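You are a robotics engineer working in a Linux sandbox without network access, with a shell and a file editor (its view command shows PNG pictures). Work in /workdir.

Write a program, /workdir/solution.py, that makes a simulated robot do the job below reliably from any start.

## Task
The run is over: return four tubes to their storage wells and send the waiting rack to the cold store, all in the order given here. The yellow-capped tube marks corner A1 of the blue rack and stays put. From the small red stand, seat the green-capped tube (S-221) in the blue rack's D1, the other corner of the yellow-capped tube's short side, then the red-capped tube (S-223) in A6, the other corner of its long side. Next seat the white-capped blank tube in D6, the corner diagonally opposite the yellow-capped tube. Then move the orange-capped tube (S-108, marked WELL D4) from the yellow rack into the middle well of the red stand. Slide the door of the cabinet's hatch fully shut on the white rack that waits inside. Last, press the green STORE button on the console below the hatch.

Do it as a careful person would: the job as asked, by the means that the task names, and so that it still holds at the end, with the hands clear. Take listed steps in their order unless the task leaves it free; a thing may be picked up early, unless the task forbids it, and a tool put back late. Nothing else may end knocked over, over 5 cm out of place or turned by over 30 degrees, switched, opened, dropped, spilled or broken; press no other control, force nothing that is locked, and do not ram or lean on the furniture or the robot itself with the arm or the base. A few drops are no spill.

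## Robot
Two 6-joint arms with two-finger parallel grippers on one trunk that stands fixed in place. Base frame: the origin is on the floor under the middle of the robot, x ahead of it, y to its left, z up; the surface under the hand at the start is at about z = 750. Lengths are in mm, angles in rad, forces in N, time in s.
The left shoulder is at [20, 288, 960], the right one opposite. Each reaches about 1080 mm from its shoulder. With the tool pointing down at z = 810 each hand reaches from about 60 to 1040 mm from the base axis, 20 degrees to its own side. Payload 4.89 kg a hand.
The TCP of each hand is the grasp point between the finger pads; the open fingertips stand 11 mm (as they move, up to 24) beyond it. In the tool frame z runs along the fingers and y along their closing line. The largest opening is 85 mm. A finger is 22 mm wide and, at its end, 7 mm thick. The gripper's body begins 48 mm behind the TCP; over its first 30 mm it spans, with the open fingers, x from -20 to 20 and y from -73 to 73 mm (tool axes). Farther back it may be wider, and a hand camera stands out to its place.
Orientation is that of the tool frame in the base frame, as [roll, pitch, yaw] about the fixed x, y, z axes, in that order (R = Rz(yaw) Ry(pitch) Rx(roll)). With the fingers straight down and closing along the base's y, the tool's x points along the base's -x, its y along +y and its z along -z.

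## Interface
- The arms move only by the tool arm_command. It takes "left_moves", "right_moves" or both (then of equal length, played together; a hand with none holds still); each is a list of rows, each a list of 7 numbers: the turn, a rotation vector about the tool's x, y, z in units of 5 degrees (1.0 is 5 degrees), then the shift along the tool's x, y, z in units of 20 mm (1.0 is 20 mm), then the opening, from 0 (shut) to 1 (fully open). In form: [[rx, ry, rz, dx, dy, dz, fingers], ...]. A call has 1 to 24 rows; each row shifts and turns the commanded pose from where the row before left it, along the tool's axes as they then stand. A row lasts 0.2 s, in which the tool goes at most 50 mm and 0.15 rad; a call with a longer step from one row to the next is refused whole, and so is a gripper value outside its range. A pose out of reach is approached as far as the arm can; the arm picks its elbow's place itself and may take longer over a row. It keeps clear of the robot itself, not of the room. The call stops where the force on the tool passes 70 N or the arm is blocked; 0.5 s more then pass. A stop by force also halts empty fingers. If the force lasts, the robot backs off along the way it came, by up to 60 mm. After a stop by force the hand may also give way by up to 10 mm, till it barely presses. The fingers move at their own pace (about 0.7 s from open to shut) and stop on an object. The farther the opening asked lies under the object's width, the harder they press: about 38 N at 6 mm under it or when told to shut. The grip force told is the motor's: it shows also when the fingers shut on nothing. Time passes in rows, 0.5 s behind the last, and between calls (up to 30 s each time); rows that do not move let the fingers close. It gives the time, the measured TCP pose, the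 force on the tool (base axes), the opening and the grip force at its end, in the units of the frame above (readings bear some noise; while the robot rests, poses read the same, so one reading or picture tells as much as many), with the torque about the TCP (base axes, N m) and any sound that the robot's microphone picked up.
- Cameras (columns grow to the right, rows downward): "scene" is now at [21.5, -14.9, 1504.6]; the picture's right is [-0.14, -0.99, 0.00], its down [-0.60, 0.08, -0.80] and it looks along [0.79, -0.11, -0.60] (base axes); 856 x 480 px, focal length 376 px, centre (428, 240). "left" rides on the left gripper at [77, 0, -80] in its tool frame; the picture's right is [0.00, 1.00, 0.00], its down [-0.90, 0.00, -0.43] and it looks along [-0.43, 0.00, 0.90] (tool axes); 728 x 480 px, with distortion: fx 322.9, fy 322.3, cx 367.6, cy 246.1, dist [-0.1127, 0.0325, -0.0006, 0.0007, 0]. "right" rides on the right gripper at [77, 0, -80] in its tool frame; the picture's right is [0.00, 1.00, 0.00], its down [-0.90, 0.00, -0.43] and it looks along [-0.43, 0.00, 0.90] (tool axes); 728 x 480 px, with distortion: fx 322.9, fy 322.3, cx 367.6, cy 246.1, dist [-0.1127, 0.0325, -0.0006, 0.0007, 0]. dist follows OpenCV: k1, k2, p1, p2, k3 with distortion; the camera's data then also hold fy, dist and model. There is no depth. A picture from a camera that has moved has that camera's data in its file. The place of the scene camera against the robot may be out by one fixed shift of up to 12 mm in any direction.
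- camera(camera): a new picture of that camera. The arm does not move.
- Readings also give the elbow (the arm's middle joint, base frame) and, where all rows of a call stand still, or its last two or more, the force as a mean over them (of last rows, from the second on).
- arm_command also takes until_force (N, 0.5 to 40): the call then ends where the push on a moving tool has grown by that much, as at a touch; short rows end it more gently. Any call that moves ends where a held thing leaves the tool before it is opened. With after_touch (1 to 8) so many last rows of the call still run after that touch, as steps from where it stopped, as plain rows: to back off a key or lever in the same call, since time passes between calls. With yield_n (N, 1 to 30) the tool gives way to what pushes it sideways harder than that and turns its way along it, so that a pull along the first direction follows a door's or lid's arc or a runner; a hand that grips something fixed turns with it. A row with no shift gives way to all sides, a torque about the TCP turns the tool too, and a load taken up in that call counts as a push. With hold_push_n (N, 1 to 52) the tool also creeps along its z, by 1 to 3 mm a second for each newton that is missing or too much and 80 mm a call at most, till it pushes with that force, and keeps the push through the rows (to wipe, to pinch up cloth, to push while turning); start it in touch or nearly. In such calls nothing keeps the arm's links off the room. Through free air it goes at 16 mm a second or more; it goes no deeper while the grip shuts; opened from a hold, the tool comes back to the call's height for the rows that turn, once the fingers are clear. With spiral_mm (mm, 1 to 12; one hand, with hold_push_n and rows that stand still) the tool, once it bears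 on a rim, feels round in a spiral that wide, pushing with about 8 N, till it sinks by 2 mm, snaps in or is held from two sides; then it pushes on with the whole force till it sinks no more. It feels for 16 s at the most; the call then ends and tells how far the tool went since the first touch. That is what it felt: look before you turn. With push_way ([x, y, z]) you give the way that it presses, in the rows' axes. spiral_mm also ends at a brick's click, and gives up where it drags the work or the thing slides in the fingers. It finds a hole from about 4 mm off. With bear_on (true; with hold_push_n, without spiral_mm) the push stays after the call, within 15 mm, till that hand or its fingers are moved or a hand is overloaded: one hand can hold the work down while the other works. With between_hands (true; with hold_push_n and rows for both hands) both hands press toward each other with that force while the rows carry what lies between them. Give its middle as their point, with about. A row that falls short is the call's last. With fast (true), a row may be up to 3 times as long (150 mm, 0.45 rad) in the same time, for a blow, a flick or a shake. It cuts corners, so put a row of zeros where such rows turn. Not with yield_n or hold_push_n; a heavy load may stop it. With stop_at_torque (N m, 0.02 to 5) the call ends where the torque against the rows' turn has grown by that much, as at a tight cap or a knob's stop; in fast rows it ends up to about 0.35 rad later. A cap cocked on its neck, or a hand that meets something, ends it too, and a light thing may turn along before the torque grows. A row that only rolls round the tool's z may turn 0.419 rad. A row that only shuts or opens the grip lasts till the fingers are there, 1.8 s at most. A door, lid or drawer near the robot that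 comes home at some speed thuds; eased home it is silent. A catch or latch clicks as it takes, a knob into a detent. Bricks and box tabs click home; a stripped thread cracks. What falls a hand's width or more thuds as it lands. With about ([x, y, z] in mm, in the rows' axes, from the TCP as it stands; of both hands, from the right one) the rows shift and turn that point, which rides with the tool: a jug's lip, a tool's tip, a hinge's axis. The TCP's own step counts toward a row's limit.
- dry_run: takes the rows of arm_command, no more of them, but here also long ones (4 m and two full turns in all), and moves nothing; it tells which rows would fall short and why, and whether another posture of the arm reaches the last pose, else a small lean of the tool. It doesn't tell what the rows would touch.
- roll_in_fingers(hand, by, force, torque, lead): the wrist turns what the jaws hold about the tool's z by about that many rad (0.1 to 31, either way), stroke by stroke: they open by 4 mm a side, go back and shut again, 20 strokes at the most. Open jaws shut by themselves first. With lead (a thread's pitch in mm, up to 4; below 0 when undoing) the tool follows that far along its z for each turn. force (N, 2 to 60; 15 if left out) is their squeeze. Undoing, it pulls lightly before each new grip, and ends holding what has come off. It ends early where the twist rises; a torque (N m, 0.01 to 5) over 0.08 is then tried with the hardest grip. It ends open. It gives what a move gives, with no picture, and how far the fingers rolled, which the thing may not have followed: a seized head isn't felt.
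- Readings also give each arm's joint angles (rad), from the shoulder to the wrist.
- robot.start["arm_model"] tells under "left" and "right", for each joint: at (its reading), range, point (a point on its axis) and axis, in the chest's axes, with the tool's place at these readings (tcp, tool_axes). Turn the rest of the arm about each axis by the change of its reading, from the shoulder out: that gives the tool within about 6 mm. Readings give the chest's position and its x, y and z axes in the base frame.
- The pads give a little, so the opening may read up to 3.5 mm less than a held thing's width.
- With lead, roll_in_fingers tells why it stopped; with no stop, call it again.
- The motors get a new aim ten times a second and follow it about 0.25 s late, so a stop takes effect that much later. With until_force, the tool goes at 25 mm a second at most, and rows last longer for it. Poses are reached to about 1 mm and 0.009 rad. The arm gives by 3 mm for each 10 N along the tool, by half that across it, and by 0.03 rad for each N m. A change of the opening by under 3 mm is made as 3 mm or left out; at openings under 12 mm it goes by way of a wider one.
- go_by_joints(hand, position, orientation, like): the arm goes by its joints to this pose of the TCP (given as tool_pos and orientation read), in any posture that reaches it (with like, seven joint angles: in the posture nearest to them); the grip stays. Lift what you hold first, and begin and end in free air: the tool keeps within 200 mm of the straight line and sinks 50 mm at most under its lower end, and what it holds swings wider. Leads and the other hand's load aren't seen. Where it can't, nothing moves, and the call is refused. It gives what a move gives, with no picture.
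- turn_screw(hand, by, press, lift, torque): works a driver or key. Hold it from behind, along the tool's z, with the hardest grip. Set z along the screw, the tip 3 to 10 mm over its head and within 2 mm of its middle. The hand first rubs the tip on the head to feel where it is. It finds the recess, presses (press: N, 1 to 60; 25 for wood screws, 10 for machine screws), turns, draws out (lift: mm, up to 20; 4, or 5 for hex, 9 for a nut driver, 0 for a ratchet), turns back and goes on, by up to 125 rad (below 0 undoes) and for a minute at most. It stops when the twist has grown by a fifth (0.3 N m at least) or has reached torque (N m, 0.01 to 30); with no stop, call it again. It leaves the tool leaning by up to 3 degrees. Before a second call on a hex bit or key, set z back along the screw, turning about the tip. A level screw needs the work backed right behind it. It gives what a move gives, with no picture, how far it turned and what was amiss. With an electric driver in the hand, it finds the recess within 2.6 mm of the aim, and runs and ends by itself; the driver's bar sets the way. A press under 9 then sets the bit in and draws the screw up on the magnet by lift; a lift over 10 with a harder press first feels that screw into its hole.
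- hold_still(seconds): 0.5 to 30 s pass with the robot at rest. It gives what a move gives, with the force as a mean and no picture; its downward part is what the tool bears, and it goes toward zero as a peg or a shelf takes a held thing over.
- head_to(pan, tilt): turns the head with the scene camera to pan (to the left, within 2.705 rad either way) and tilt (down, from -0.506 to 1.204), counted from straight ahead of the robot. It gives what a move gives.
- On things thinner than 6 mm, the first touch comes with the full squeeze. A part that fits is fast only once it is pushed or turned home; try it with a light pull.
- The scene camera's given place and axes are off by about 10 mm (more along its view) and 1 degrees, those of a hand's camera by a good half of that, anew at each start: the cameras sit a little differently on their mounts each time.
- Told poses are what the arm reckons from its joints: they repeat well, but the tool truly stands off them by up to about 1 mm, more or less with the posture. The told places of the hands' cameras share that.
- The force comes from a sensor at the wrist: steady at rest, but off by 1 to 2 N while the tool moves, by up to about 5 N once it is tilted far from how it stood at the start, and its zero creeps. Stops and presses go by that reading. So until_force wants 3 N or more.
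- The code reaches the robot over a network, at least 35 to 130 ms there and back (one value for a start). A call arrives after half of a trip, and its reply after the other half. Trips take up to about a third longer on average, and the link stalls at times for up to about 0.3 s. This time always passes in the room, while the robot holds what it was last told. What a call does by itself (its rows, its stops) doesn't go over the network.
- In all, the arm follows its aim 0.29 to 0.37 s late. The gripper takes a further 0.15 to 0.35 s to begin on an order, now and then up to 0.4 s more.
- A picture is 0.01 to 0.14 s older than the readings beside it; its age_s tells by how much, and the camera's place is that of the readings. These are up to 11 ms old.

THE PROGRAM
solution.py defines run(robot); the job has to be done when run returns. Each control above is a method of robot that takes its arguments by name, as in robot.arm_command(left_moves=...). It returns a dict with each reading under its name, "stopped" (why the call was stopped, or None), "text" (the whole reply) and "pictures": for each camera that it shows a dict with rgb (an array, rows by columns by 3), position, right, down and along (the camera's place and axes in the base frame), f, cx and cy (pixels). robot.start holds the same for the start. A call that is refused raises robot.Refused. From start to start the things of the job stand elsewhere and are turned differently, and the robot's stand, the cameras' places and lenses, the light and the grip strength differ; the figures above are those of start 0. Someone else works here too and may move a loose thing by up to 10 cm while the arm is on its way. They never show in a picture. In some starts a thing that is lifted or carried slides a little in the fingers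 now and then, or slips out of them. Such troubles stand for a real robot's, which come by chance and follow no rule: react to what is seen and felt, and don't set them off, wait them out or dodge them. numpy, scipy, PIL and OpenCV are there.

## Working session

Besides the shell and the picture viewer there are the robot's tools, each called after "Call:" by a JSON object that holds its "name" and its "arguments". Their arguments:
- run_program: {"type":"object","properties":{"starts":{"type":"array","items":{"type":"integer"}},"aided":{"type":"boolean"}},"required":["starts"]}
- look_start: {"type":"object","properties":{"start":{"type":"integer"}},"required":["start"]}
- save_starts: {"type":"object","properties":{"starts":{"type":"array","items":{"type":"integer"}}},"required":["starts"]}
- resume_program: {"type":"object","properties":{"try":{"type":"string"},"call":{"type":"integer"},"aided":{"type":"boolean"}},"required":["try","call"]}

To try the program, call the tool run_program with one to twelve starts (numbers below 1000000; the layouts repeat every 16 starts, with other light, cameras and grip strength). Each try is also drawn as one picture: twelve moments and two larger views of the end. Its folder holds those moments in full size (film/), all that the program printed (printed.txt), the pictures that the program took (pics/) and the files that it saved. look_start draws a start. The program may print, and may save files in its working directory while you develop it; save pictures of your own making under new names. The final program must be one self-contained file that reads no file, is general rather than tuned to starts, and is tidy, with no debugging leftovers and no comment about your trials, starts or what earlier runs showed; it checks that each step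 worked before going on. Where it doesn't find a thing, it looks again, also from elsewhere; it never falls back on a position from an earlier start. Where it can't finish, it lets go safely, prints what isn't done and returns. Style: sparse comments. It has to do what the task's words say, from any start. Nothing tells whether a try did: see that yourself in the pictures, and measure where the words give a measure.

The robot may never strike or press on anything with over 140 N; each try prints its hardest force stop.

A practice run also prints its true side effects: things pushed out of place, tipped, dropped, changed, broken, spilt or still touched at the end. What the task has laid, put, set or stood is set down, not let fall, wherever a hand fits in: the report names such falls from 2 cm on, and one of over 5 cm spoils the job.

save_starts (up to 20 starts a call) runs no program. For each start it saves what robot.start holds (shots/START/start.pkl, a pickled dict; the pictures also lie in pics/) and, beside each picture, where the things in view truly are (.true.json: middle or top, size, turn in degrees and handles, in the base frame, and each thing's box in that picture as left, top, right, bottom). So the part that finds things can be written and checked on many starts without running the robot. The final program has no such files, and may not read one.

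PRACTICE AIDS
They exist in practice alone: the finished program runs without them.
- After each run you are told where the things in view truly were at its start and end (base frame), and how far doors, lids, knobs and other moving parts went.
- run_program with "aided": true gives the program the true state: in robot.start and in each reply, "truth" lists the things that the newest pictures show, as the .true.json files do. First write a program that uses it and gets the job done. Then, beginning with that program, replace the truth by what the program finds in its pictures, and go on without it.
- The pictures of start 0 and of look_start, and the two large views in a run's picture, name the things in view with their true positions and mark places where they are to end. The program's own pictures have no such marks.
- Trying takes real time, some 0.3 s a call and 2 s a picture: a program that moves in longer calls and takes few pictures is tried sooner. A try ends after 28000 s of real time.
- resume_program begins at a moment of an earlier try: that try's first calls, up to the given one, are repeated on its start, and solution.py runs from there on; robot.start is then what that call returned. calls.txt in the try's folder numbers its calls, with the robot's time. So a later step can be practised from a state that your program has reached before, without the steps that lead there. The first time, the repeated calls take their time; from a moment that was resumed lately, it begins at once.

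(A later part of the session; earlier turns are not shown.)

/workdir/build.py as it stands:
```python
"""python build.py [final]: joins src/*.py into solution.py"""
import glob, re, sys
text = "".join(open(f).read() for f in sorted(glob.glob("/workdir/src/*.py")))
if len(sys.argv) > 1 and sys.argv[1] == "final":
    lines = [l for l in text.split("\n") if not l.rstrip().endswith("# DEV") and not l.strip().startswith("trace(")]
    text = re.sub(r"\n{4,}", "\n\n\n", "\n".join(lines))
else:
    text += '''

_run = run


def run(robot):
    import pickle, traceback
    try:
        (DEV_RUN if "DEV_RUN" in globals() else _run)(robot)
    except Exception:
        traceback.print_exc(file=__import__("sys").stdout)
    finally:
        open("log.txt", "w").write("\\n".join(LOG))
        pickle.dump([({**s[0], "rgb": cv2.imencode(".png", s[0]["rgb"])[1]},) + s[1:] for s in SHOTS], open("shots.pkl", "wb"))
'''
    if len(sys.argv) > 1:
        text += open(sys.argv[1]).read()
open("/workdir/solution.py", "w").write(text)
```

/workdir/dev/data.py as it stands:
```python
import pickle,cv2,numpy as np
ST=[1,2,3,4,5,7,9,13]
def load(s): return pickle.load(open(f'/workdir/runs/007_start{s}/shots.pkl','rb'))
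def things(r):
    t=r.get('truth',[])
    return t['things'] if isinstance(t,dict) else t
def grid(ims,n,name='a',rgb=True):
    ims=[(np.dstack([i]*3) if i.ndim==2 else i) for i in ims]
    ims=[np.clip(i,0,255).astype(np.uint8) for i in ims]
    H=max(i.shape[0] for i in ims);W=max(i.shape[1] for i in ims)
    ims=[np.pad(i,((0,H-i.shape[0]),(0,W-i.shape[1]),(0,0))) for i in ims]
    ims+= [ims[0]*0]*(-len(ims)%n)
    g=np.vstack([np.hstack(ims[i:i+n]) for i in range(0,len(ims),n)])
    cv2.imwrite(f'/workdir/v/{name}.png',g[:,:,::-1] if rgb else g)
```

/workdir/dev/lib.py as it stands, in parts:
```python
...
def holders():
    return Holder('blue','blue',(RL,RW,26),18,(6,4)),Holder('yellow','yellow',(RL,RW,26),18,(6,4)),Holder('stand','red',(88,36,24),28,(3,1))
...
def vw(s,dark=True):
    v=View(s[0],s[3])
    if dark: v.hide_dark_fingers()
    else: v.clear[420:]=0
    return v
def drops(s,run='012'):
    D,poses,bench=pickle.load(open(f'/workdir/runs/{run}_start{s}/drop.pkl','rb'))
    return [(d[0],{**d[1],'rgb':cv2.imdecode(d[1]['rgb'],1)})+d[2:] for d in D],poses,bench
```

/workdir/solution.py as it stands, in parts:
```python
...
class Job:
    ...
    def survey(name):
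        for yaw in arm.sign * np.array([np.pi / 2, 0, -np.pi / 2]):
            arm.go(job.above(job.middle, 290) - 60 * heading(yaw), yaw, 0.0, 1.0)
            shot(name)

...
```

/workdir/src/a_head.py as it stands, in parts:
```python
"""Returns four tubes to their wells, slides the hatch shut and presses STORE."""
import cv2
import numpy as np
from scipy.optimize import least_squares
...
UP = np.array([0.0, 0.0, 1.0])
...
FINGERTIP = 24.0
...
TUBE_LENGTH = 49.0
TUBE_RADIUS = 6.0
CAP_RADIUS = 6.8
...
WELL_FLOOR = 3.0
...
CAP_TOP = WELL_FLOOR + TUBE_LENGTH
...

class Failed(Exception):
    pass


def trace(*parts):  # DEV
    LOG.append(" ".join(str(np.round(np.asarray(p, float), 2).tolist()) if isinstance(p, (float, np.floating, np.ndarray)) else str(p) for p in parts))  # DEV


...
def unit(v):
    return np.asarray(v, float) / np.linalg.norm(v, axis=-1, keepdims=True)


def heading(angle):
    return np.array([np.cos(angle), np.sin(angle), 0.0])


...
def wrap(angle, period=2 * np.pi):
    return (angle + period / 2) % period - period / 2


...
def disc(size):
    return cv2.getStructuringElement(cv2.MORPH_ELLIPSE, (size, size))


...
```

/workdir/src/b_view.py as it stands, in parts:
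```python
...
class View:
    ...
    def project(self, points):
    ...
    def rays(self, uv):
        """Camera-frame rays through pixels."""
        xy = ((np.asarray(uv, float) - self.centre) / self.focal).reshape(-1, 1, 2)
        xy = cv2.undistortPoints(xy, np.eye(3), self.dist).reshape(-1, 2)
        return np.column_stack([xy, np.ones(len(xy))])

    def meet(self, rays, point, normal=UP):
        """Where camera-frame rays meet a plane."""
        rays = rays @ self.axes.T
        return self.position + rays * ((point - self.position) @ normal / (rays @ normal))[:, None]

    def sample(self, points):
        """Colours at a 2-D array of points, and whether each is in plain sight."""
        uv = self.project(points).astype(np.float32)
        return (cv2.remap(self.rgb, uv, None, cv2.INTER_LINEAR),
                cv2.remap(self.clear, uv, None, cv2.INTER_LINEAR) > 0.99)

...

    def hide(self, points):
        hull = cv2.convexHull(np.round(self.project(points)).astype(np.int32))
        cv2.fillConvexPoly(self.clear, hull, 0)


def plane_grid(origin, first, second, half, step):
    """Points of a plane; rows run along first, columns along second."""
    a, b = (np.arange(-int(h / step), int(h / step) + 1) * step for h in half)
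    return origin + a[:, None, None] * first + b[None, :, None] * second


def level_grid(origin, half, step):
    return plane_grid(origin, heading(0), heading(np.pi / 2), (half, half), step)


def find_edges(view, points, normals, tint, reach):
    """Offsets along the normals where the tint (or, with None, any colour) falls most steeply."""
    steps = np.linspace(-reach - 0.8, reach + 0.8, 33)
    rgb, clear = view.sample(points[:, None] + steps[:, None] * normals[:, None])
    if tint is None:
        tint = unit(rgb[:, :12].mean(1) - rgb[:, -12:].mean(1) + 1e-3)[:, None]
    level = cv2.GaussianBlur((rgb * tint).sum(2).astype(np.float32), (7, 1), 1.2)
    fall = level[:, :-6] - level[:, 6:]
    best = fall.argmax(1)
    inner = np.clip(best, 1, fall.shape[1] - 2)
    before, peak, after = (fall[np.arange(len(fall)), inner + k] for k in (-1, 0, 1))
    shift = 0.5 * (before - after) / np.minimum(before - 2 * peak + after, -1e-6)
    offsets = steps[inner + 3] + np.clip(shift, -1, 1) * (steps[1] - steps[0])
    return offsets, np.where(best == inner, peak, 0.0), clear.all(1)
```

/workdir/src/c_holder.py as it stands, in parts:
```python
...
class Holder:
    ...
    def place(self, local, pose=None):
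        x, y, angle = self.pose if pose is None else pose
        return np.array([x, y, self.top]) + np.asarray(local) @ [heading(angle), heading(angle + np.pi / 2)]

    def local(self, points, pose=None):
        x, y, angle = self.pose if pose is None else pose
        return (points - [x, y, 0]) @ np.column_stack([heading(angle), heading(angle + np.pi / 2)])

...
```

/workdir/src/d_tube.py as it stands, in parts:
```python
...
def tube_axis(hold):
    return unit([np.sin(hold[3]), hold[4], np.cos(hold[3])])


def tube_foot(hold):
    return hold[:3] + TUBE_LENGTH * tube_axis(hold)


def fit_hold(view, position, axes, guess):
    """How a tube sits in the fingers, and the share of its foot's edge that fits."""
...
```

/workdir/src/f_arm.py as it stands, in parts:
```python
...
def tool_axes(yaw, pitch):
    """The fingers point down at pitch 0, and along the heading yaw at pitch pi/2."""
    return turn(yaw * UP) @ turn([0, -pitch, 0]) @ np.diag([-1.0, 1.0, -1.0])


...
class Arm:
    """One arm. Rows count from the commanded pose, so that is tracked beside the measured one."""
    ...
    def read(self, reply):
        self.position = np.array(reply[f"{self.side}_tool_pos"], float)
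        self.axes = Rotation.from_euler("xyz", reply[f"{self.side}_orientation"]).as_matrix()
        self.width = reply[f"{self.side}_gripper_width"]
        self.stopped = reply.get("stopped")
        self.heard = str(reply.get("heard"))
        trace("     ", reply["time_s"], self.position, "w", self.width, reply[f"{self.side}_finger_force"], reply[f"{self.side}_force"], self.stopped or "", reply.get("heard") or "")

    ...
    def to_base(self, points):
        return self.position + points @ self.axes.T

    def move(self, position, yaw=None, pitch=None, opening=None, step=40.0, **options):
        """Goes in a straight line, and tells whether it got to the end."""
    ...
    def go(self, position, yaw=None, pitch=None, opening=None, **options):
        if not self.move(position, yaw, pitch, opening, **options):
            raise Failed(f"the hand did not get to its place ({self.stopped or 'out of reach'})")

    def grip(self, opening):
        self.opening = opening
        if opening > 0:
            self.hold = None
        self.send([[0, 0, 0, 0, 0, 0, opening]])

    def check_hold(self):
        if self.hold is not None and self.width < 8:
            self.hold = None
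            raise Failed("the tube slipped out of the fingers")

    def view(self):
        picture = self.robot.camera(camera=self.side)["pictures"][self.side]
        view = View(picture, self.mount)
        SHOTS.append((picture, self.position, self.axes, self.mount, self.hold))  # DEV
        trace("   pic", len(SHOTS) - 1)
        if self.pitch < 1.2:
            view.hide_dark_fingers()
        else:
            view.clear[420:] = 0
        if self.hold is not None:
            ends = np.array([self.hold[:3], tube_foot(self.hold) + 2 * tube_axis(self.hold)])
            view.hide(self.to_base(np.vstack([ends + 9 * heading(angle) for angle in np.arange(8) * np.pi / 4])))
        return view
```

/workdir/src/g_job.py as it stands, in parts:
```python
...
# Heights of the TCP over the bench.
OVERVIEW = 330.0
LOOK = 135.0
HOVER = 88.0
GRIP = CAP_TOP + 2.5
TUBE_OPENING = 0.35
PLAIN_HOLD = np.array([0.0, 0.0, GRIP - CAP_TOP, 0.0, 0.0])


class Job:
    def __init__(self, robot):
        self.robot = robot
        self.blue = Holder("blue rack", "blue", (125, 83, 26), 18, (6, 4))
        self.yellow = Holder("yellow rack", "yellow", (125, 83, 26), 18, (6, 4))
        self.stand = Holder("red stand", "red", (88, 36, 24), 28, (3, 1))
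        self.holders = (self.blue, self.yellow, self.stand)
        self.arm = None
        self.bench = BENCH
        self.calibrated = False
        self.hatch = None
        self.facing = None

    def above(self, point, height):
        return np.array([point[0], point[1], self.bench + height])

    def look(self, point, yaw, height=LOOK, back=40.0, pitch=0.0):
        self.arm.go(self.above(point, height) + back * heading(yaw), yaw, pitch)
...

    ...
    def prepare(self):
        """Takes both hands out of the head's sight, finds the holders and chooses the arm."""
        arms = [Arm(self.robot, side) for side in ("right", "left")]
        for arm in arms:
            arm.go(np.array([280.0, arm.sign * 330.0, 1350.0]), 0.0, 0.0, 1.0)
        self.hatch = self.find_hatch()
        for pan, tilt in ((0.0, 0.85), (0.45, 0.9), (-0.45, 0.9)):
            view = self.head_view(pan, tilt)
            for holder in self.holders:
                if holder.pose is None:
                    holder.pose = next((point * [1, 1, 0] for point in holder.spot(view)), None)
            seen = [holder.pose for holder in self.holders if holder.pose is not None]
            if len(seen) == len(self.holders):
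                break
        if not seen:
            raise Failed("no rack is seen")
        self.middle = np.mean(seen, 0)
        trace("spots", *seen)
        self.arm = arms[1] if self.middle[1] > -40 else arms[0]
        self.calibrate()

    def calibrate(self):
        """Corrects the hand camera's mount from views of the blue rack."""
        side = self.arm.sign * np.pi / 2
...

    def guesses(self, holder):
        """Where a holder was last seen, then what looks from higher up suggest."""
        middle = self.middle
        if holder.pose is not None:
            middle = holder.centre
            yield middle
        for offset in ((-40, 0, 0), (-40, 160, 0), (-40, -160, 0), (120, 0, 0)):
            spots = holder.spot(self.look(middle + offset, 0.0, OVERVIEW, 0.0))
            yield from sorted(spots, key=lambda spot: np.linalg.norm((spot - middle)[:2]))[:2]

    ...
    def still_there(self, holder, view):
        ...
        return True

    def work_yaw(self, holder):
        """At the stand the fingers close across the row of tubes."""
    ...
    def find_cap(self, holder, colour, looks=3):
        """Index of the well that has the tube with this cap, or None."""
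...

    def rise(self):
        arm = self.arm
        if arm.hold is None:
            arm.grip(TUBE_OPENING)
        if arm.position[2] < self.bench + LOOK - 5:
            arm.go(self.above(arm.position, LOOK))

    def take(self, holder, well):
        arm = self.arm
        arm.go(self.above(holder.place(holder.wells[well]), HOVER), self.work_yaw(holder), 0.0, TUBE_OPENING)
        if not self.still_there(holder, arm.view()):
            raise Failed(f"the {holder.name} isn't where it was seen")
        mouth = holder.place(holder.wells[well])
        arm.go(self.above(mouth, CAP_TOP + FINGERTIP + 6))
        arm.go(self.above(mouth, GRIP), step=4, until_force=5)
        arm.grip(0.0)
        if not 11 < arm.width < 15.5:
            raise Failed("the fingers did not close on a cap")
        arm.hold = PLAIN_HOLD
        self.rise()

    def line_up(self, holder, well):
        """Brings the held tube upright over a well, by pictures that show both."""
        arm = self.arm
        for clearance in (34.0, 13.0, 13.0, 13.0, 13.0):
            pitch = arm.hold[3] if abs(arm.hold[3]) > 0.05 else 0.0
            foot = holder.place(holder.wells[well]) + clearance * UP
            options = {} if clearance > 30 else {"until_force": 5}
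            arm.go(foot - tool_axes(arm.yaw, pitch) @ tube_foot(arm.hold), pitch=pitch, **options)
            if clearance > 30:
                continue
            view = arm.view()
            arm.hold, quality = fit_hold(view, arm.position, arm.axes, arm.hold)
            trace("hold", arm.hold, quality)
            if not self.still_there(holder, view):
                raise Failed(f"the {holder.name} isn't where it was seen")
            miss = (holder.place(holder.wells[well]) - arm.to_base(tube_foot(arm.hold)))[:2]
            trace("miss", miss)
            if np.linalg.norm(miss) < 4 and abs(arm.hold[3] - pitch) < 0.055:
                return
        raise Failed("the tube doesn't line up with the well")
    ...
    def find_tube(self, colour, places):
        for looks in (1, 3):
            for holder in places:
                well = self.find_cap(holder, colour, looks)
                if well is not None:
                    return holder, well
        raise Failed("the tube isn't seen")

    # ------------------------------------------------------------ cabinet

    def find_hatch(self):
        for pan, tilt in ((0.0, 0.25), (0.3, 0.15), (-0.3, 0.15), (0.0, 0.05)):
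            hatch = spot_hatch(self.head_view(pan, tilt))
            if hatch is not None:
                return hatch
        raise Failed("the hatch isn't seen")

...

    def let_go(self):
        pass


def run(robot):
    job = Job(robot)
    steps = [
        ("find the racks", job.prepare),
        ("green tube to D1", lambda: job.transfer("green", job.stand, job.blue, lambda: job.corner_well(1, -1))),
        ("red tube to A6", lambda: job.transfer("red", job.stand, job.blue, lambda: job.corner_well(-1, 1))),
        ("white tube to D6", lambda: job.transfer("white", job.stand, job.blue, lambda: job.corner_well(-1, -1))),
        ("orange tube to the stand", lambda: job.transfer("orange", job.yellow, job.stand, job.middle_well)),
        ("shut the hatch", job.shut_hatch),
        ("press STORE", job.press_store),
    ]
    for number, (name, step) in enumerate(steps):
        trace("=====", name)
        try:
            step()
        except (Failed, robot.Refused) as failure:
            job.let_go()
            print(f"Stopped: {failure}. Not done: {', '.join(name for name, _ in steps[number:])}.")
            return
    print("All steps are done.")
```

View /workdir/v/a.png

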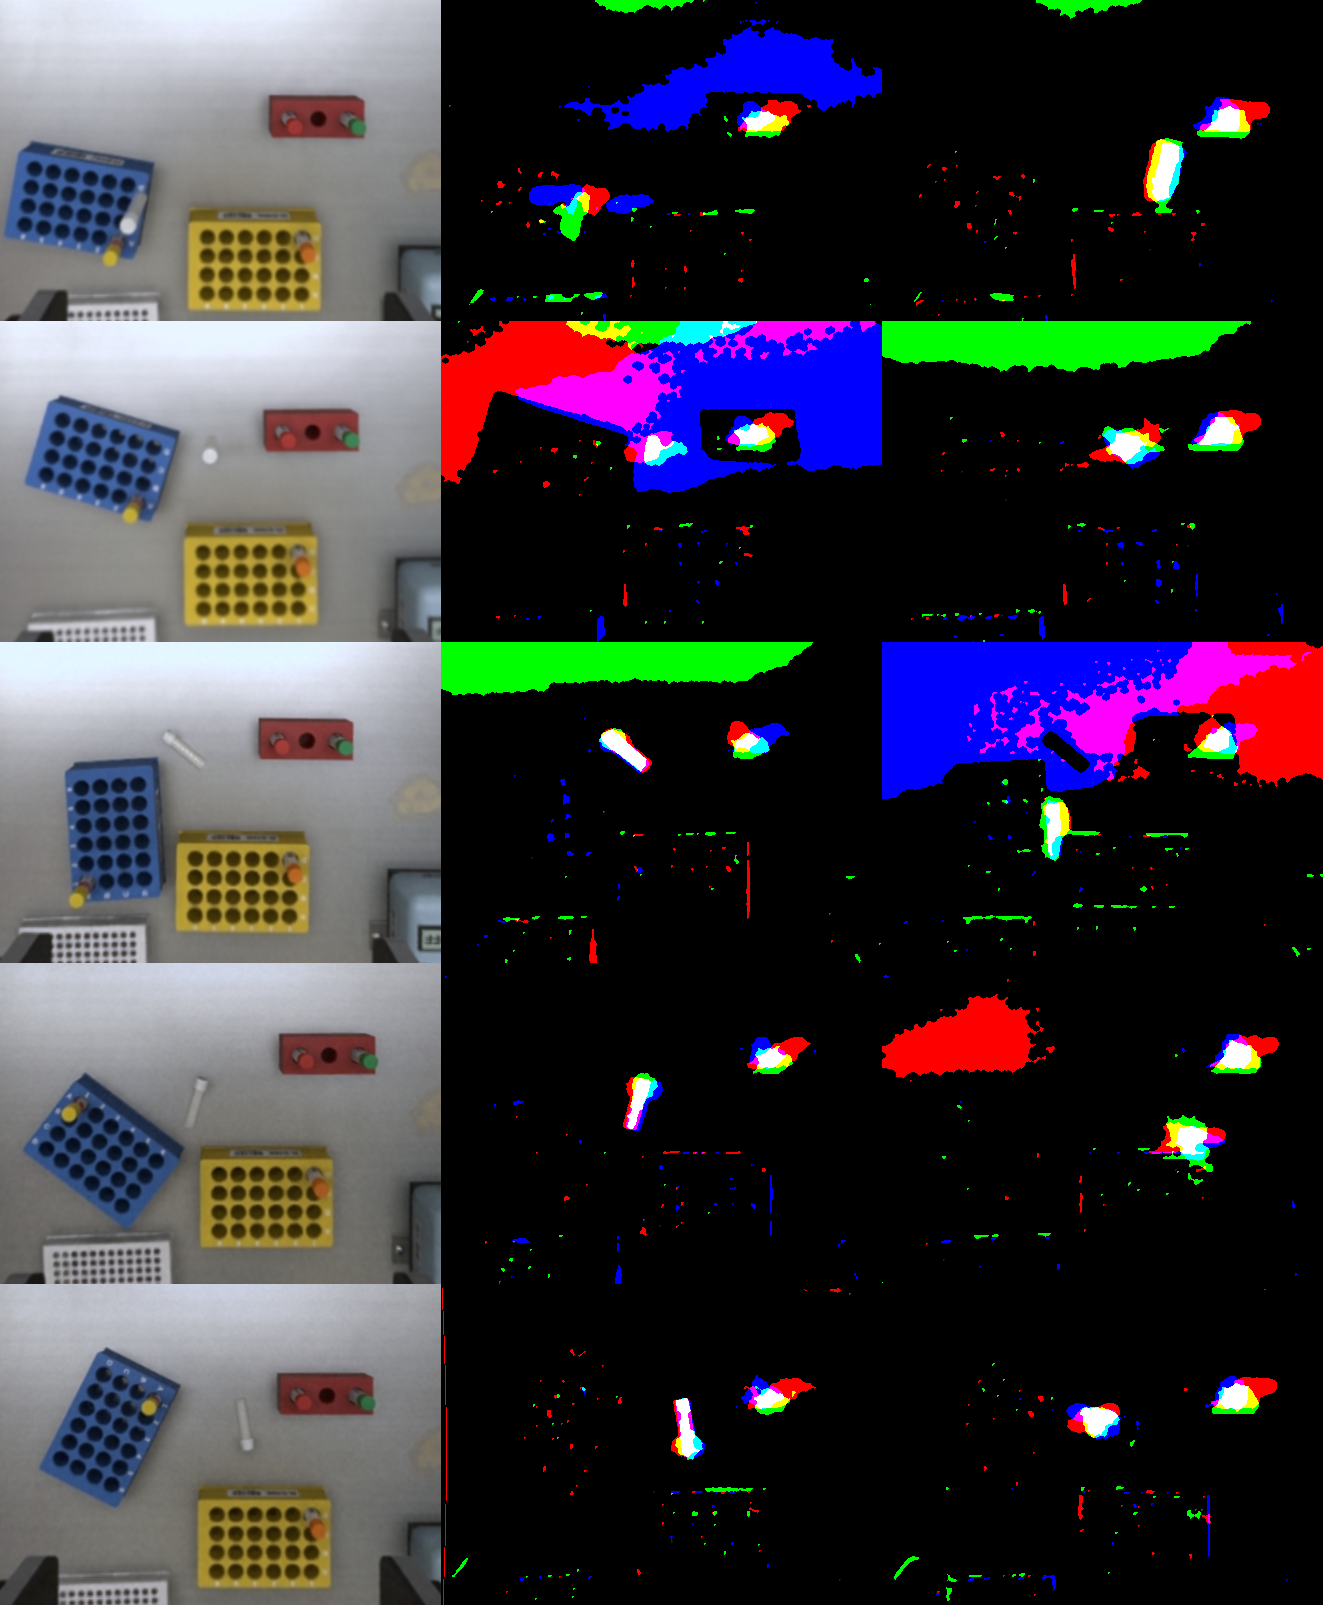

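```bash
cd /workdir && cat > dev/loose.py <<'E'
def mark_changes(view, earlier, height):
    """Replaces a view's colours by how much they differ, from 0 to 1, from an earlier view from the same place."""
    pixels = np.dstack(np.indices(view.clear.shape)[::-1])
    old, clear = earlier.sample(view.meet(view.rays(pixels), height * UP).reshape(view.rgb.shape))
    drift = cv2.medianBlur(np.clip(view.rgb - old + 128, 0, 255).astype(np.uint8), 51) - np.float32(128)
    new = view.rgb - drift
    excess = np.maximum(new - cv2.dilate(old, disc(3)), cv2.erode(old, disc(3)) - new).max(2)
    change = np.tanh(np.maximum(excess - 3, 0) / 25) * clear * view.clear
    view.rgb = cv2.morphologyEx(change.astype(np.float32), cv2.MORPH_CLOSE, disc(5))


def tube_contrast(view, middles, axis):
    """How much more change a view shows on tubes with these middles than beside them."""
    across = np.cross(axis, unit(middles - view.position))
    slant = np.linalg.norm(across, axis=1, keepdims=True) + 0.01
    line = middles[:, None] + np.linspace(-21, 21, 8)[:, None] * axis
    inside, outside = (np.hstack([line + side * (across / slant)[:, None] for side in (-offset, offset)])
                       for offset in (3.5, 9.0))
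    ends = [middles + side * (TUBE_LENGTH / 2 + 3 / slant + TUBE_RADIUS * np.sqrt(np.maximum(1 / slant ** 2 - 1, 0))) * axis
            for side in (-1, 1)]
    outside = np.hstack([outside, np.stack(ends * 2, 1)])
    return np.sqrt(view.sample(inside)[0]).mean(1) - np.sqrt(view.sample(outside)[0]).mean(1)


def loose_tube(views, holders, near):
    """Middle and axis of the tube that best explains the changes; it stands or lies on the bench or a holder."""
    lying = [heading(angle) for angle in np.radians(np.arange(0, 180, 5))]
    best = (0.0, None, None)
    for support in (holders[0].bench, holders[0].top):
        for height, axes in ((TUBE_LENGTH / 2, [UP]), (CAP_RADIUS, lying)):
            grid = level_grid(np.array([*near[:2], support + height]), 260, 1.3)
            over = np.any([(np.abs(holder.local(grid)) < holder.half + 3).all(2) for holder in holders], 0)
            change = cv2.blur(sum(view.sample(grid)[0] for view in views), (7, 7)) * (over == (support > holders[0].bench))
            middles = grid.reshape(-1, 3)[np.argsort(-change.ravel())[:1200]]
            for axis in axes:
                scores = np.mean([tube_contrast(view, middles, axis) for view in views], 0)
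                if scores.max() > best[0]:
                    best = (scores.max(), middles[scores.argmax()], axis)
    return best
E
cat > dev/t9.py <<'E'
import sys,time; sys.path.insert(0,'/workdir/dev')
from lib import *
exec(open('/workdir/dev/loose.py').read())
def truths(D):
    T={}
    for d in D:
        for t in things({'truth':d[5]}):
            T[(t['name'],tuple(t.get('centre',t.get('top'))))]=t
    caps=[np.array(k[1]) for k in T if k[0]=='tube cap']
    out=[]
    for k in T:
        if k[0] in('sample tube','blank tube'):
            c=np.array(k[1]); cap=min(caps,key=lambda p:abs(np.linalg.norm(p-c)-22)); out.append((k[0],c,cap))
    return out
def column(w):
    return np.array([w+12*heading(a)+h*UP for a in np.arange(8)*np.pi/4 for h in (0,28)])
for s in (1,5,7,9,13):
    D,poses,(bench,middle,wells)=drops(s,'013'); H=holders()
    for h,p in zip(H,poses): h.pose=p; h.bench=bench
    for i,col in enumerate(('white','green','red','orange')):
        V=[vw((d[1],d[2],d[3],d[4])) for d in D[3*i:3*i+6]]
        TT=truths(D[3*i+3:3*i+6])
        t0=time.time()
        for v,e in zip(V[3:],V[:3]):
            v.hide(column(wells[i])); mark_changes(v,e,bench+13)
        sc,mid,ax=loose_tube(V[3:],H,middle)
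        name,c,cap=min(TT,key=lambda t:np.linalg.norm(t[1]-mid))
        d=unit(cap-c); c=c+2.5*d
        t1=time.time()-t0
        for v in V[3:]:
            v.hide(np.array([c+k*35*d+20*np.array(e) for k in(-1,1) for e in np.vstack([np.eye(3),-np.eye(3)])])); v.rgb*=v.clear
        print(s,col,'%.2f'%sc,'up' if ax[2] else 'ly',name,c,'err',mid-c,'ang %.0f'%np.degrees(np.arccos(min(1,abs(d@ax)))),'else %.2f'%loose_tube(V[3:],H,middle)[0],'%.1fs'%t1)
E
time python dev/t9.py
```

```text
1 white 0.62 up blank tube [545.   21.  800.5] err [-0.05 -0.99 -0.27] ang 0 else 0.27 0.7s
1 green 0.38 ly sample tube [524.6  157.69 757.  ] err [-3.04  0.13 -0.47] ang 1 else 0.25 0.7s
1 red 0.55 up sample tube [491.  125.  774.5] err [-0.65 -0.99 -0.27] ang 0 else 0.19 0.7s
1 orange 0.53 up sample tube [504.  215.  774.5] err [ 1.95  2.61 -0.27] ang 0 else 0.18 0.7s
5 white 0.54 up blank tube [484.   93.  774.5] err [-1.18  0.18  0.55] ang 0 else 0.22 0.7s
5 green 0.49 up sample tube [482.  127.  774.5] err [-3.08 -2.62  0.55] ang 0 else 0.22 0.7s
5 red 0.68 up sample tube [490.   52.  800.5] err [-1.98  0.88  0.55] ang 0 else 0.21 0.7s
5 orange 0.51 up sample tube [551.  189.  774.5] err [-1.88  4.28  0.55] ang 0 else 0.23 0.7s
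7 white 0.70 ly blank tube [ 484.47 -228.97  757.  ] err [-0.68 -0.63 -0.6 ] ang 2 else 0.22 0.7s
7 green 0.45 ly sample tube [ 561.5 -242.   757. ] err [-2.32 -0.6  -0.6 ] ang 0 else 0.30 0.7s
7 red 0.58 ly sample tube [ 565.46 -288.45  783.  ] err [-1.08 -0.96 -0.6 ] ang 5 else 0.26 0.7s
7 orange 0.52 up sample tube [ 538.  -135.   774.5] err [-0.92  0.3  -0.4 ] ang 0 else 0.20 0.7s
9 white 0.60 ly blank tube [519.6   61.69 757.  ] err [ 1.26  0.31 -0.01] ang 1 else 0.20 0.7s
9 green 0.51 up sample tube [550.  174.  774.5] err [-0.55 -1.5   0.19] ang 0 else 0.22 0.7s
9 red 0.46 ly blank tube [518.63  57.79 757.  ] err [ 0.92  1.61 -0.01] ang 3 else 0.43 0.7s
9 orange 0.63 up sample tube [500.  215.  774.5] err [0.05 1.7  0.19] ang 0 else 0.21 0.7s
13 white 0.62 ly blank tube [501.46 111.45 757.  ] err [-3.86 -0.67 -0.79] ang 0 else 0.23 0.7s
13 green 0.57 up sample tube [492.   81.  774.5] err [ 0.4  -0.12 -0.59] ang 0 else 0.25 0.7s
13 red 0.56 ly sample tube [464.75 105.84 757.  ] err [-2.25 -2.86 -0.79] ang 0 else 0.21 0.7s
13 orange 0.55 up sample tube [543.  194.  774.5] err [ 0.1  -0.02 -0.59] ang 0 else 0.19 0.7s
real	0m32.543s
user	0m37.410s
sys	0m0.468s
```

```bash
cd /workdir && python - <<'E'
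import re
def sub(f,a,b):
    t=open(f).read(); assert t.count(a)==1,(f,a,t.count(a)); open(f,'w').write(t.replace(a,b))

sub('src/a_head.py','''class Failed(Exception):
    pass
''','''class Failed(Exception):
    pass


class Slipped(Failed):
    pass
''')
sub('src/f_arm.py','raise Failed("the tube slipped out of the fingers")','raise Slipped("the tube slipped out of the fingers")')
sub('src/f_arm.py','''            ends = np.array([self.hold[:3], tube_foot(self.hold) + 2 * tube_axis(self.hold)])
            view.hide(self.to_base(np.vstack([ends + 9 * heading(angle) for angle in np.arange(8) * np.pi / 4])))
''','''            view.hide(self.to_base(sleeve(self.hold[:3], tube_foot(self.hold) + 2 * tube_axis(self.hold), 9)))
''')
sub('src/b_view.py','''def find_edges(''','''def sleeve(first, second, radius):
    """Points round both ends of a nearly upright line."""
    return np.array([end + radius * heading(angle) for end in (first, second) for angle in np.arange(8) * np.pi / 4])


def find_edges(''')
sub('src/b_view.py','''    def hide(self, points):
        hull = cv2.convexHull(np.round(self.project(points)).astype(np.int32))
        cv2.fillConvexPoly(self.clear, hull, 0)
''','''    def hide(self, points):
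        hull = cv2.convexHull(np.round(self.project(points)).astype(np.int32))
        cv2.fillConvexPoly(self.clear, hull, 0)

    def keep_changes(self, earlier, height):
        """Replaces the colours by how much they differ, 0 to 1, from an earlier view from the same place."""
        pixels = np.dstack(np.indices(self.clear.shape)[::-1])
        old, clear = earlier.sample(self.meet(self.rays(pixels), height * UP).reshape(self.rgb.shape))
        drift = cv2.medianBlur(np.clip(self.rgb - old + 128, 0, 255).astype(np.uint8), 51) - np.float32(128)
        new = self.rgb - drift
        excess = np.maximum(new - cv2.dilate(old, disc(3)), cv2.erode(old, disc(3)) - new).max(2)
        change = np.sqrt(np.tanh(np.maximum(excess - 3, 0) / 25)) * clear * self.clear
        self.rgb = cv2.morphologyEx(change.astype(np.float32), cv2.MORPH_CLOSE, disc(5))
''')
open('src/d_tube.py','a').write('''def tube_contrast(view, middles, axis):
    """How much more change a view shows on tubes with these middles than around them."""
    across = np.cross(axis, unit(middles - view.position))
    slant = np.linalg.norm(across, axis=1, keepdims=True) + 0.01
    line = middles[:, None] + np.linspace(-21, 21, 8)[:, None] * axis
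    inside, beside = (np.hstack([line + side * (across / slant)[:, None] for side in (-offset, offset)])
                      for offset in (3.5, 9.0))
    reach = TUBE_LENGTH / 2 + (3 + TUBE_RADIUS * np.sqrt(np.maximum(1 - slant ** 2, 0))) / slant
    beyond = np.stack([middles - reach * axis, middles + reach * axis] * 2, 1)
    return view.sample(inside)[0].mean(1) - view.sample(np.hstack([beside, beyond]))[0].mean(1)


def find_loose_tube(views, holders, near):
    """Middle and axis of a tube that stands or lies on the bench or on a holder, by views of what has changed."""
    def on_holder(points):
        return np.any([(np.abs(holder.local(points)) < holder.half + 3).all(-1) for holder in holders], 0)

    bench, top = holders[0].bench, holders[0].top
    level = [heading(angle) for angle in np.radians(np.arange(0, 180, 5))]
    best = (0.33, None, None)
    for support in (bench, top):
        for height, axes in ((TUBE_LENGTH / 2, [UP]), (CAP_RADIUS, level)):
            grid = level_grid(np.array([*near[:2], support + height]), 260, 1.3)
            change = cv2.blur(sum(view.sample(grid)[0] for view in views), (7, 7))
            if support == top:
                change *= on_holder(grid)
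            middles = grid.reshape(-1, 3)[np.argsort(-change.ravel())[:1200]]
            for axis in axes:
                scores = np.mean([tube_contrast(view, middles, axis) for view in views], 0)
                if scores.max() > best[0]:
                    best = (scores.max(), middles[scores.argmax()], axis)
    trace("loose", *best)
    _, middle, axis = best
    in_well = middle is not None and middle[2] < top and axis[2] > 0 and on_holder(middle)
    return (None, None) if in_well else (middle, axis)


''')

g='src/g_job.py'
sub(g,'''OVERVIEW = 330.0
''','''OVERVIEW = 330.0
SURVEY = 290.0
''')
sub(g,'''PLAIN_HOLD = np.array([0.0, 0.0, GRIP - CAP_TOP, 0.0, 0.0])
''','''PLAIN_HOLD = np.array([0.0, 0.0, GRIP - CAP_TOP, 0.0, 0.0])
CROSS_HOLD = np.array([-TUBE_LENGTH / 2, 0.0, FINGERTIP - 5, np.pi / 2, 0.0])
CORNER_HOLD = np.array([-10.4, 0.0, 16.4, np.pi / 4, 0.0])
''')
sub(g,'''        self.hatch = None
        self.facing = None
''','''        self.middle = None
        self.first_survey = None
        self.used_wells = []
        self.hatch = None
        self.facing = None
''')
sub(g,'''        self.calibrate()

    def calibrate''','''        self.calibrate()
        self.first_survey = self.survey()

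    def calibrate''')
sub(g,'''    def guesses(self''','''    def survey(self):
        """Views of the whole work area from three sides."""
        self.arm.opening = 1.0
        return [self.look(self.middle, self.arm.sign * yaw, SURVEY, -60.0) for yaw in (-np.pi / 2, 0.0, np.pi / 2)]

    def guesses(self''')
t=open(g).read()
a=t.index('    def rise(self):'); b=t.index('    # ------------------------------------------------------------ cabinet')
t=t[:a]+'''    def rise(self):
        arm = self.arm
        if arm.hold is None and arm.opening == 0:
            arm.grip(TUBE_OPENING)
        if arm.position[2] < self.bench + LOOK - 5:
            arm.go(self.above(arm.position, LOOK))

    def lift_by_cap(self, top):
        arm = self.arm
        arm.go(top + (FINGERTIP + 6) * UP)
        arm.go(top + PLAIN_HOLD[2] * UP, step=4, until_force=5)
        arm.grip(0.0)
        if not 11 < arm.width < 15.5:
            raise Failed("the fingers did not close on a cap")
        arm.hold = PLAIN_HOLD
        self.rise()

    def take(self, holder, well):
        arm = self.arm
        arm.go(self.above(holder.place(holder.wells[well]), HOVER), self.work_yaw(holder), 0.0, TUBE_OPENING)
        if not self.still_there(holder, arm.view()):
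            raise Failed(f"the {holder.name} isn't where it was seen")
        self.used_wells.append(holder.place(holder.wells[well]))
        self.lift_by_cap(self.above(self.used_wells[-1], CAP_TOP))

    def line_up(self, holder, well):
        """Brings the held tube upright over a well, by pictures that show both."""
        arm = self.arm
        arm.go(holder.place(holder.wells[well]) + 34 * UP - arm.axes @ tube_foot(arm.hold))
        for _ in range(4):
            pitch = arm.hold[3] if abs(arm.hold[3]) > 0.05 else 0.0
            foot = holder.place(holder.wells[well]) + 13 * UP
            arrived = arm.move(foot - tool_axes(arm.yaw, pitch) @ tube_foot(arm.hold), pitch=pitch, until_force=5)
            if not arrived:
                arm.go(arm.aim + 10 * UP)
            view = arm.view()
            arm.hold, quality = fit_hold(view, arm.position, arm.axes, arm.hold)
            trace("hold", arm.hold, quality)
            if not self.still_there(holder, view):
                raise Failed(f"the {holder.name} isn't where it was seen")
            miss = (holder.place(holder.wells[well]) - arm.to_base(tube_foot(arm.hold)))[:2]
            trace("miss", miss)
            if arrived and np.linalg.norm(miss) < 4 and abs(arm.hold[3] - pitch) < 0.055:
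                return
        raise Failed("the tube doesn't line up with the well")

    def seat(self, holder, well):
        arm = self.arm
        self.line_up(holder, well)
        mouth = holder.place(holder.wells[well])
        start = mouth + 6 * UP - arm.axes @ tube_foot(arm.hold)
        arm.go(start)
        if arm.move(start - 12 * UP, step=2, until_force=4):
            arm.move(start - (6 + holder.height) * UP, step=3, until_force=4)
        height = arm.to_base(tube_foot(arm.hold))[2] - self.bench
        trace("seated", height)
        if height > WELL_FLOOR + 7:
            raise Failed("the tube stopped short of the well's floor")
        self.used_wells.append(mouth)
        arm.grip(TUBE_OPENING)
        self.rise()

    def find_tube(self, colour, holders):
        for looks in (1, 3):
            for holder in holders:
                well = self.find_cap(holder, colour, looks)
                if well is not None:
                    return holder, well
        return None, None

    def transfer(self, colour, source, target, find_well):
        arm, holders, trouble = self.arm, [source], None
        for _ in range(8):
            try:
                self.rise()
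                if arm.hold is not None and arm.hold is CROSS_HOLD or arm.hold is CORNER_HOLD:
                    self.set_down(arm.yaw, arm.pitch)
                if arm.hold is None and not (isinstance(trouble, Slipped) and self.pick_up_loose()):
                    holder, well = self.find_tube(colour, holders)
                    if holder is target and well == find_well():
                        return
                    if holder is not None:
                        self.take(holder, well)
                    elif not self.pick_up_loose():
                        raise Failed("the tube isn't seen")
                well = find_well()
                self.seat(target, well)
                if self.find_cap(target, colour) == well:
                    return
                raise Failed("the tube isn't seen in its well")
            except Failed as failure:
                print(f"The {colour} tube: {failure}.")
                trace("FAILED", failure)
                trouble = failure
                holders = sorted(self.holders, key=lambda holder: (holder is not source, holder is not target))
        raise trouble

    # ------------------------------------------------------------ a dropped tube

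    def pick_up_loose(self):
        """Finds a tube outside the wells and takes it by its cap; tells whether there was one."""
        views = self.survey()
        for view, earlier in zip(views, self.first_survey):
            for mouth in self.used_wells:
                view.hide(sleeve(mouth, self.above(mouth, CAP_TOP + 2), 12))
            view.keep_changes(earlier, self.bench + 13)
        middle, axis = find_loose_tube(views, self.holders, self.middle)
        if middle is None:
            return False
        if axis[2] == 0:
            middle = self.stand_up(self.lay_clear(middle, np.arctan2(axis[1], axis[0])))
        self.arm.go(self.above(middle, LOOK), self.arm.sign * np.pi / 2, 0.0, TUBE_OPENING)
        self.lift_by_cap(middle + (TUBE_LENGTH / 2 + 2) * UP)
        return True

    def set_down(self, yaw, pitch):
        """Lowers what is held onto the free bench before the holders; returns where the TCP let go."""
        arm = self.arm
        front = min(holder.place(holder.rim)[:, 0].min() for holder in self.holders if holder.pose is not None)
        spot = np.array([front - 75, self.middle[1]])
        arm.go(self.above(spot, LOOK))
        arm.go(self.above(spot, 85), yaw, pitch)
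        arm.move(self.above(spot, FINGERTIP - 2), step=2.5, until_force=3)
        left_at = arm.position
        arm.grip((arm.width + 16) / 85)
        arm.go(arm.aim + 70 * UP)
        return left_at

    def pinch(self, point, yaw, pitch, width, hold):
        """Comes down with the TCP to a point and closes the fingers; tells whether they met that width."""
        arm = self.arm
        arm.go(point + 70 * UP, yaw, pitch, (width + 15) / 85)
        if arm.move(point, until_force=4):
            arm.grip(0.0)
            if width - 0.8 < arm.width < width + 2.5:
                arm.hold = hold
                return True
            arm.grip((max(arm.width, width) + 15) / 85)
        arm.go(point + 70 * UP)
        return False

    def lay_clear(self, middle, angle):
        """Moves a lying tube to free bench, along y. Where no finger fits beside it, it is taken end to end."""
        across = heading(angle + np.pi / 2)
        for quarter, aside, width in ((0, 0, 2 * TUBE_RADIUS), (1, 7, TUBE_LENGTH - 1), (1, -7, TUBE_LENGTH - 1)):
            yaw = wrap(angle + quarter * np.pi / 2, np.pi)
            if self.pinch(middle + aside * across + CROSS_HOLD[2] * UP, yaw, 0.0, width, CROSS_HOLD):
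                self.rise()
                offset = -aside * across @ self.arm.axes
                left_at = self.set_down((1 - quarter) * np.copysign(np.pi / 2, yaw), 0.0)
                return self.above(left_at + self.arm.axes @ offset, CAP_RADIUS)
        raise Failed("the fingers don't get hold of the fallen tube")

    def stand_up(self, middle):
        """Takes the cap, which is the thicker end, with a slanted hand, and tips the hand over the other way."""
        for yaw in (np.pi / 2, -np.pi / 2):
            top = middle + TUBE_LENGTH / 2 * heading(yaw)
            slant = CORNER_HOLD[3]
            if self.pinch(top - tool_axes(yaw, -slant) @ CORNER_HOLD[:3], yaw, -slant, 2 * CAP_RADIUS, CORNER_HOLD):
                self.rise()
                left_at = self.set_down(yaw, slant)
                return self.above(left_at + self.arm.axes @ CORNER_HOLD[:3], TUBE_LENGTH / 2)
        raise Failed("the fingers don't find the fallen tube's cap")

'''+t[b:]
t=t.replace('''    def let_go(self):
        pass
''','''    def let_go(self):
        """Sets a held tube down, opens the fingers and draws the hand back."""
        arm = self.arm
        if arm is None:
            return
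        with suppress(Failed, self.robot.Refused):
            if arm.hold is not None:
                self.rise()
                self.set_down(arm.yaw, arm.pitch)
        with suppress(Failed, self.robot.Refused):
            arm.grip(max(arm.opening, (arm.width + 16) / 85 if arm.width < 60 else 1.0))
            arm.move(arm.aim - 70 * arm.aim_axes[:, 2], until_force=15)
''')
t=t.replace("except (Failed, robot.Refused) as failure:","except Exception as failure:")
t=t.replace("if arm.hold is not None and arm.hold is CROSS_HOLD or","if arm.hold is CROSS_HOLD or")
t=t.replace('''            job.let_go()
''','''            __import__("traceback").print_exc()  # DEV
            job.let_go()
''')
open(g,'w').write(t)
sub('src/a_head.py','import cv2\n','from contextlib import suppress\n\nimport cv2\n')
E
cat > dev/d2.py <<'E'


def DEV_RUN(robot):
    """Drops each tube once on its way."""
    rng = np.random.default_rng(int(abs(robot.start["left_tool_pos"][0]) * 10) + SEED)
    real_transfer, real_lift, real_view = Job.transfer, Job.lift_by_cap, Arm.view
    state = {}

    def transfer(self, colour, source, target, find_well):
        state.update(due=True, target=target)
        trace("COLOUR", colour)
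        real_transfer(self, colour, source, target, find_well)

    def lift(self, top):
        real_lift(self, top)
        if state.pop("due", False):
            arm, target = self.arm, state["target"]
            end = self.above(target.centre, LOOK) + 40 * heading(self.work_yaw(target))
            start = arm.position.copy()
            arm.go(start + rng.uniform(0.15, 0.9) * (end - start))
            hold, arm.hold = arm.hold, None
            arm.go(arm.aim + 0.15 * (end - start), opening=0.3, step=rng.uniform(4, 12))
            arm.grip(0.0)
            arm.hold = hold
            truth = robot.camera(camera=arm.side)["truth"]
            trace("DROP", [(t["name"], t["centre"], t.get("tilt")) for t in (truth["things"] if isinstance(truth, dict) else truth) if t["name"] in ("sample tube", "blank tube", "tube cap")])
            arm.check_hold()

    Job.transfer, Job.lift_by_cap = transfer, lift
    Job.shut_hatch = Job.press_store = lambda self: None
    _run(robot)


SEED = 2
E
python build.py dev/d2.py && python -c "import ast;ast.parse(open('solution.py').read())"
```

```text
(no output)
```

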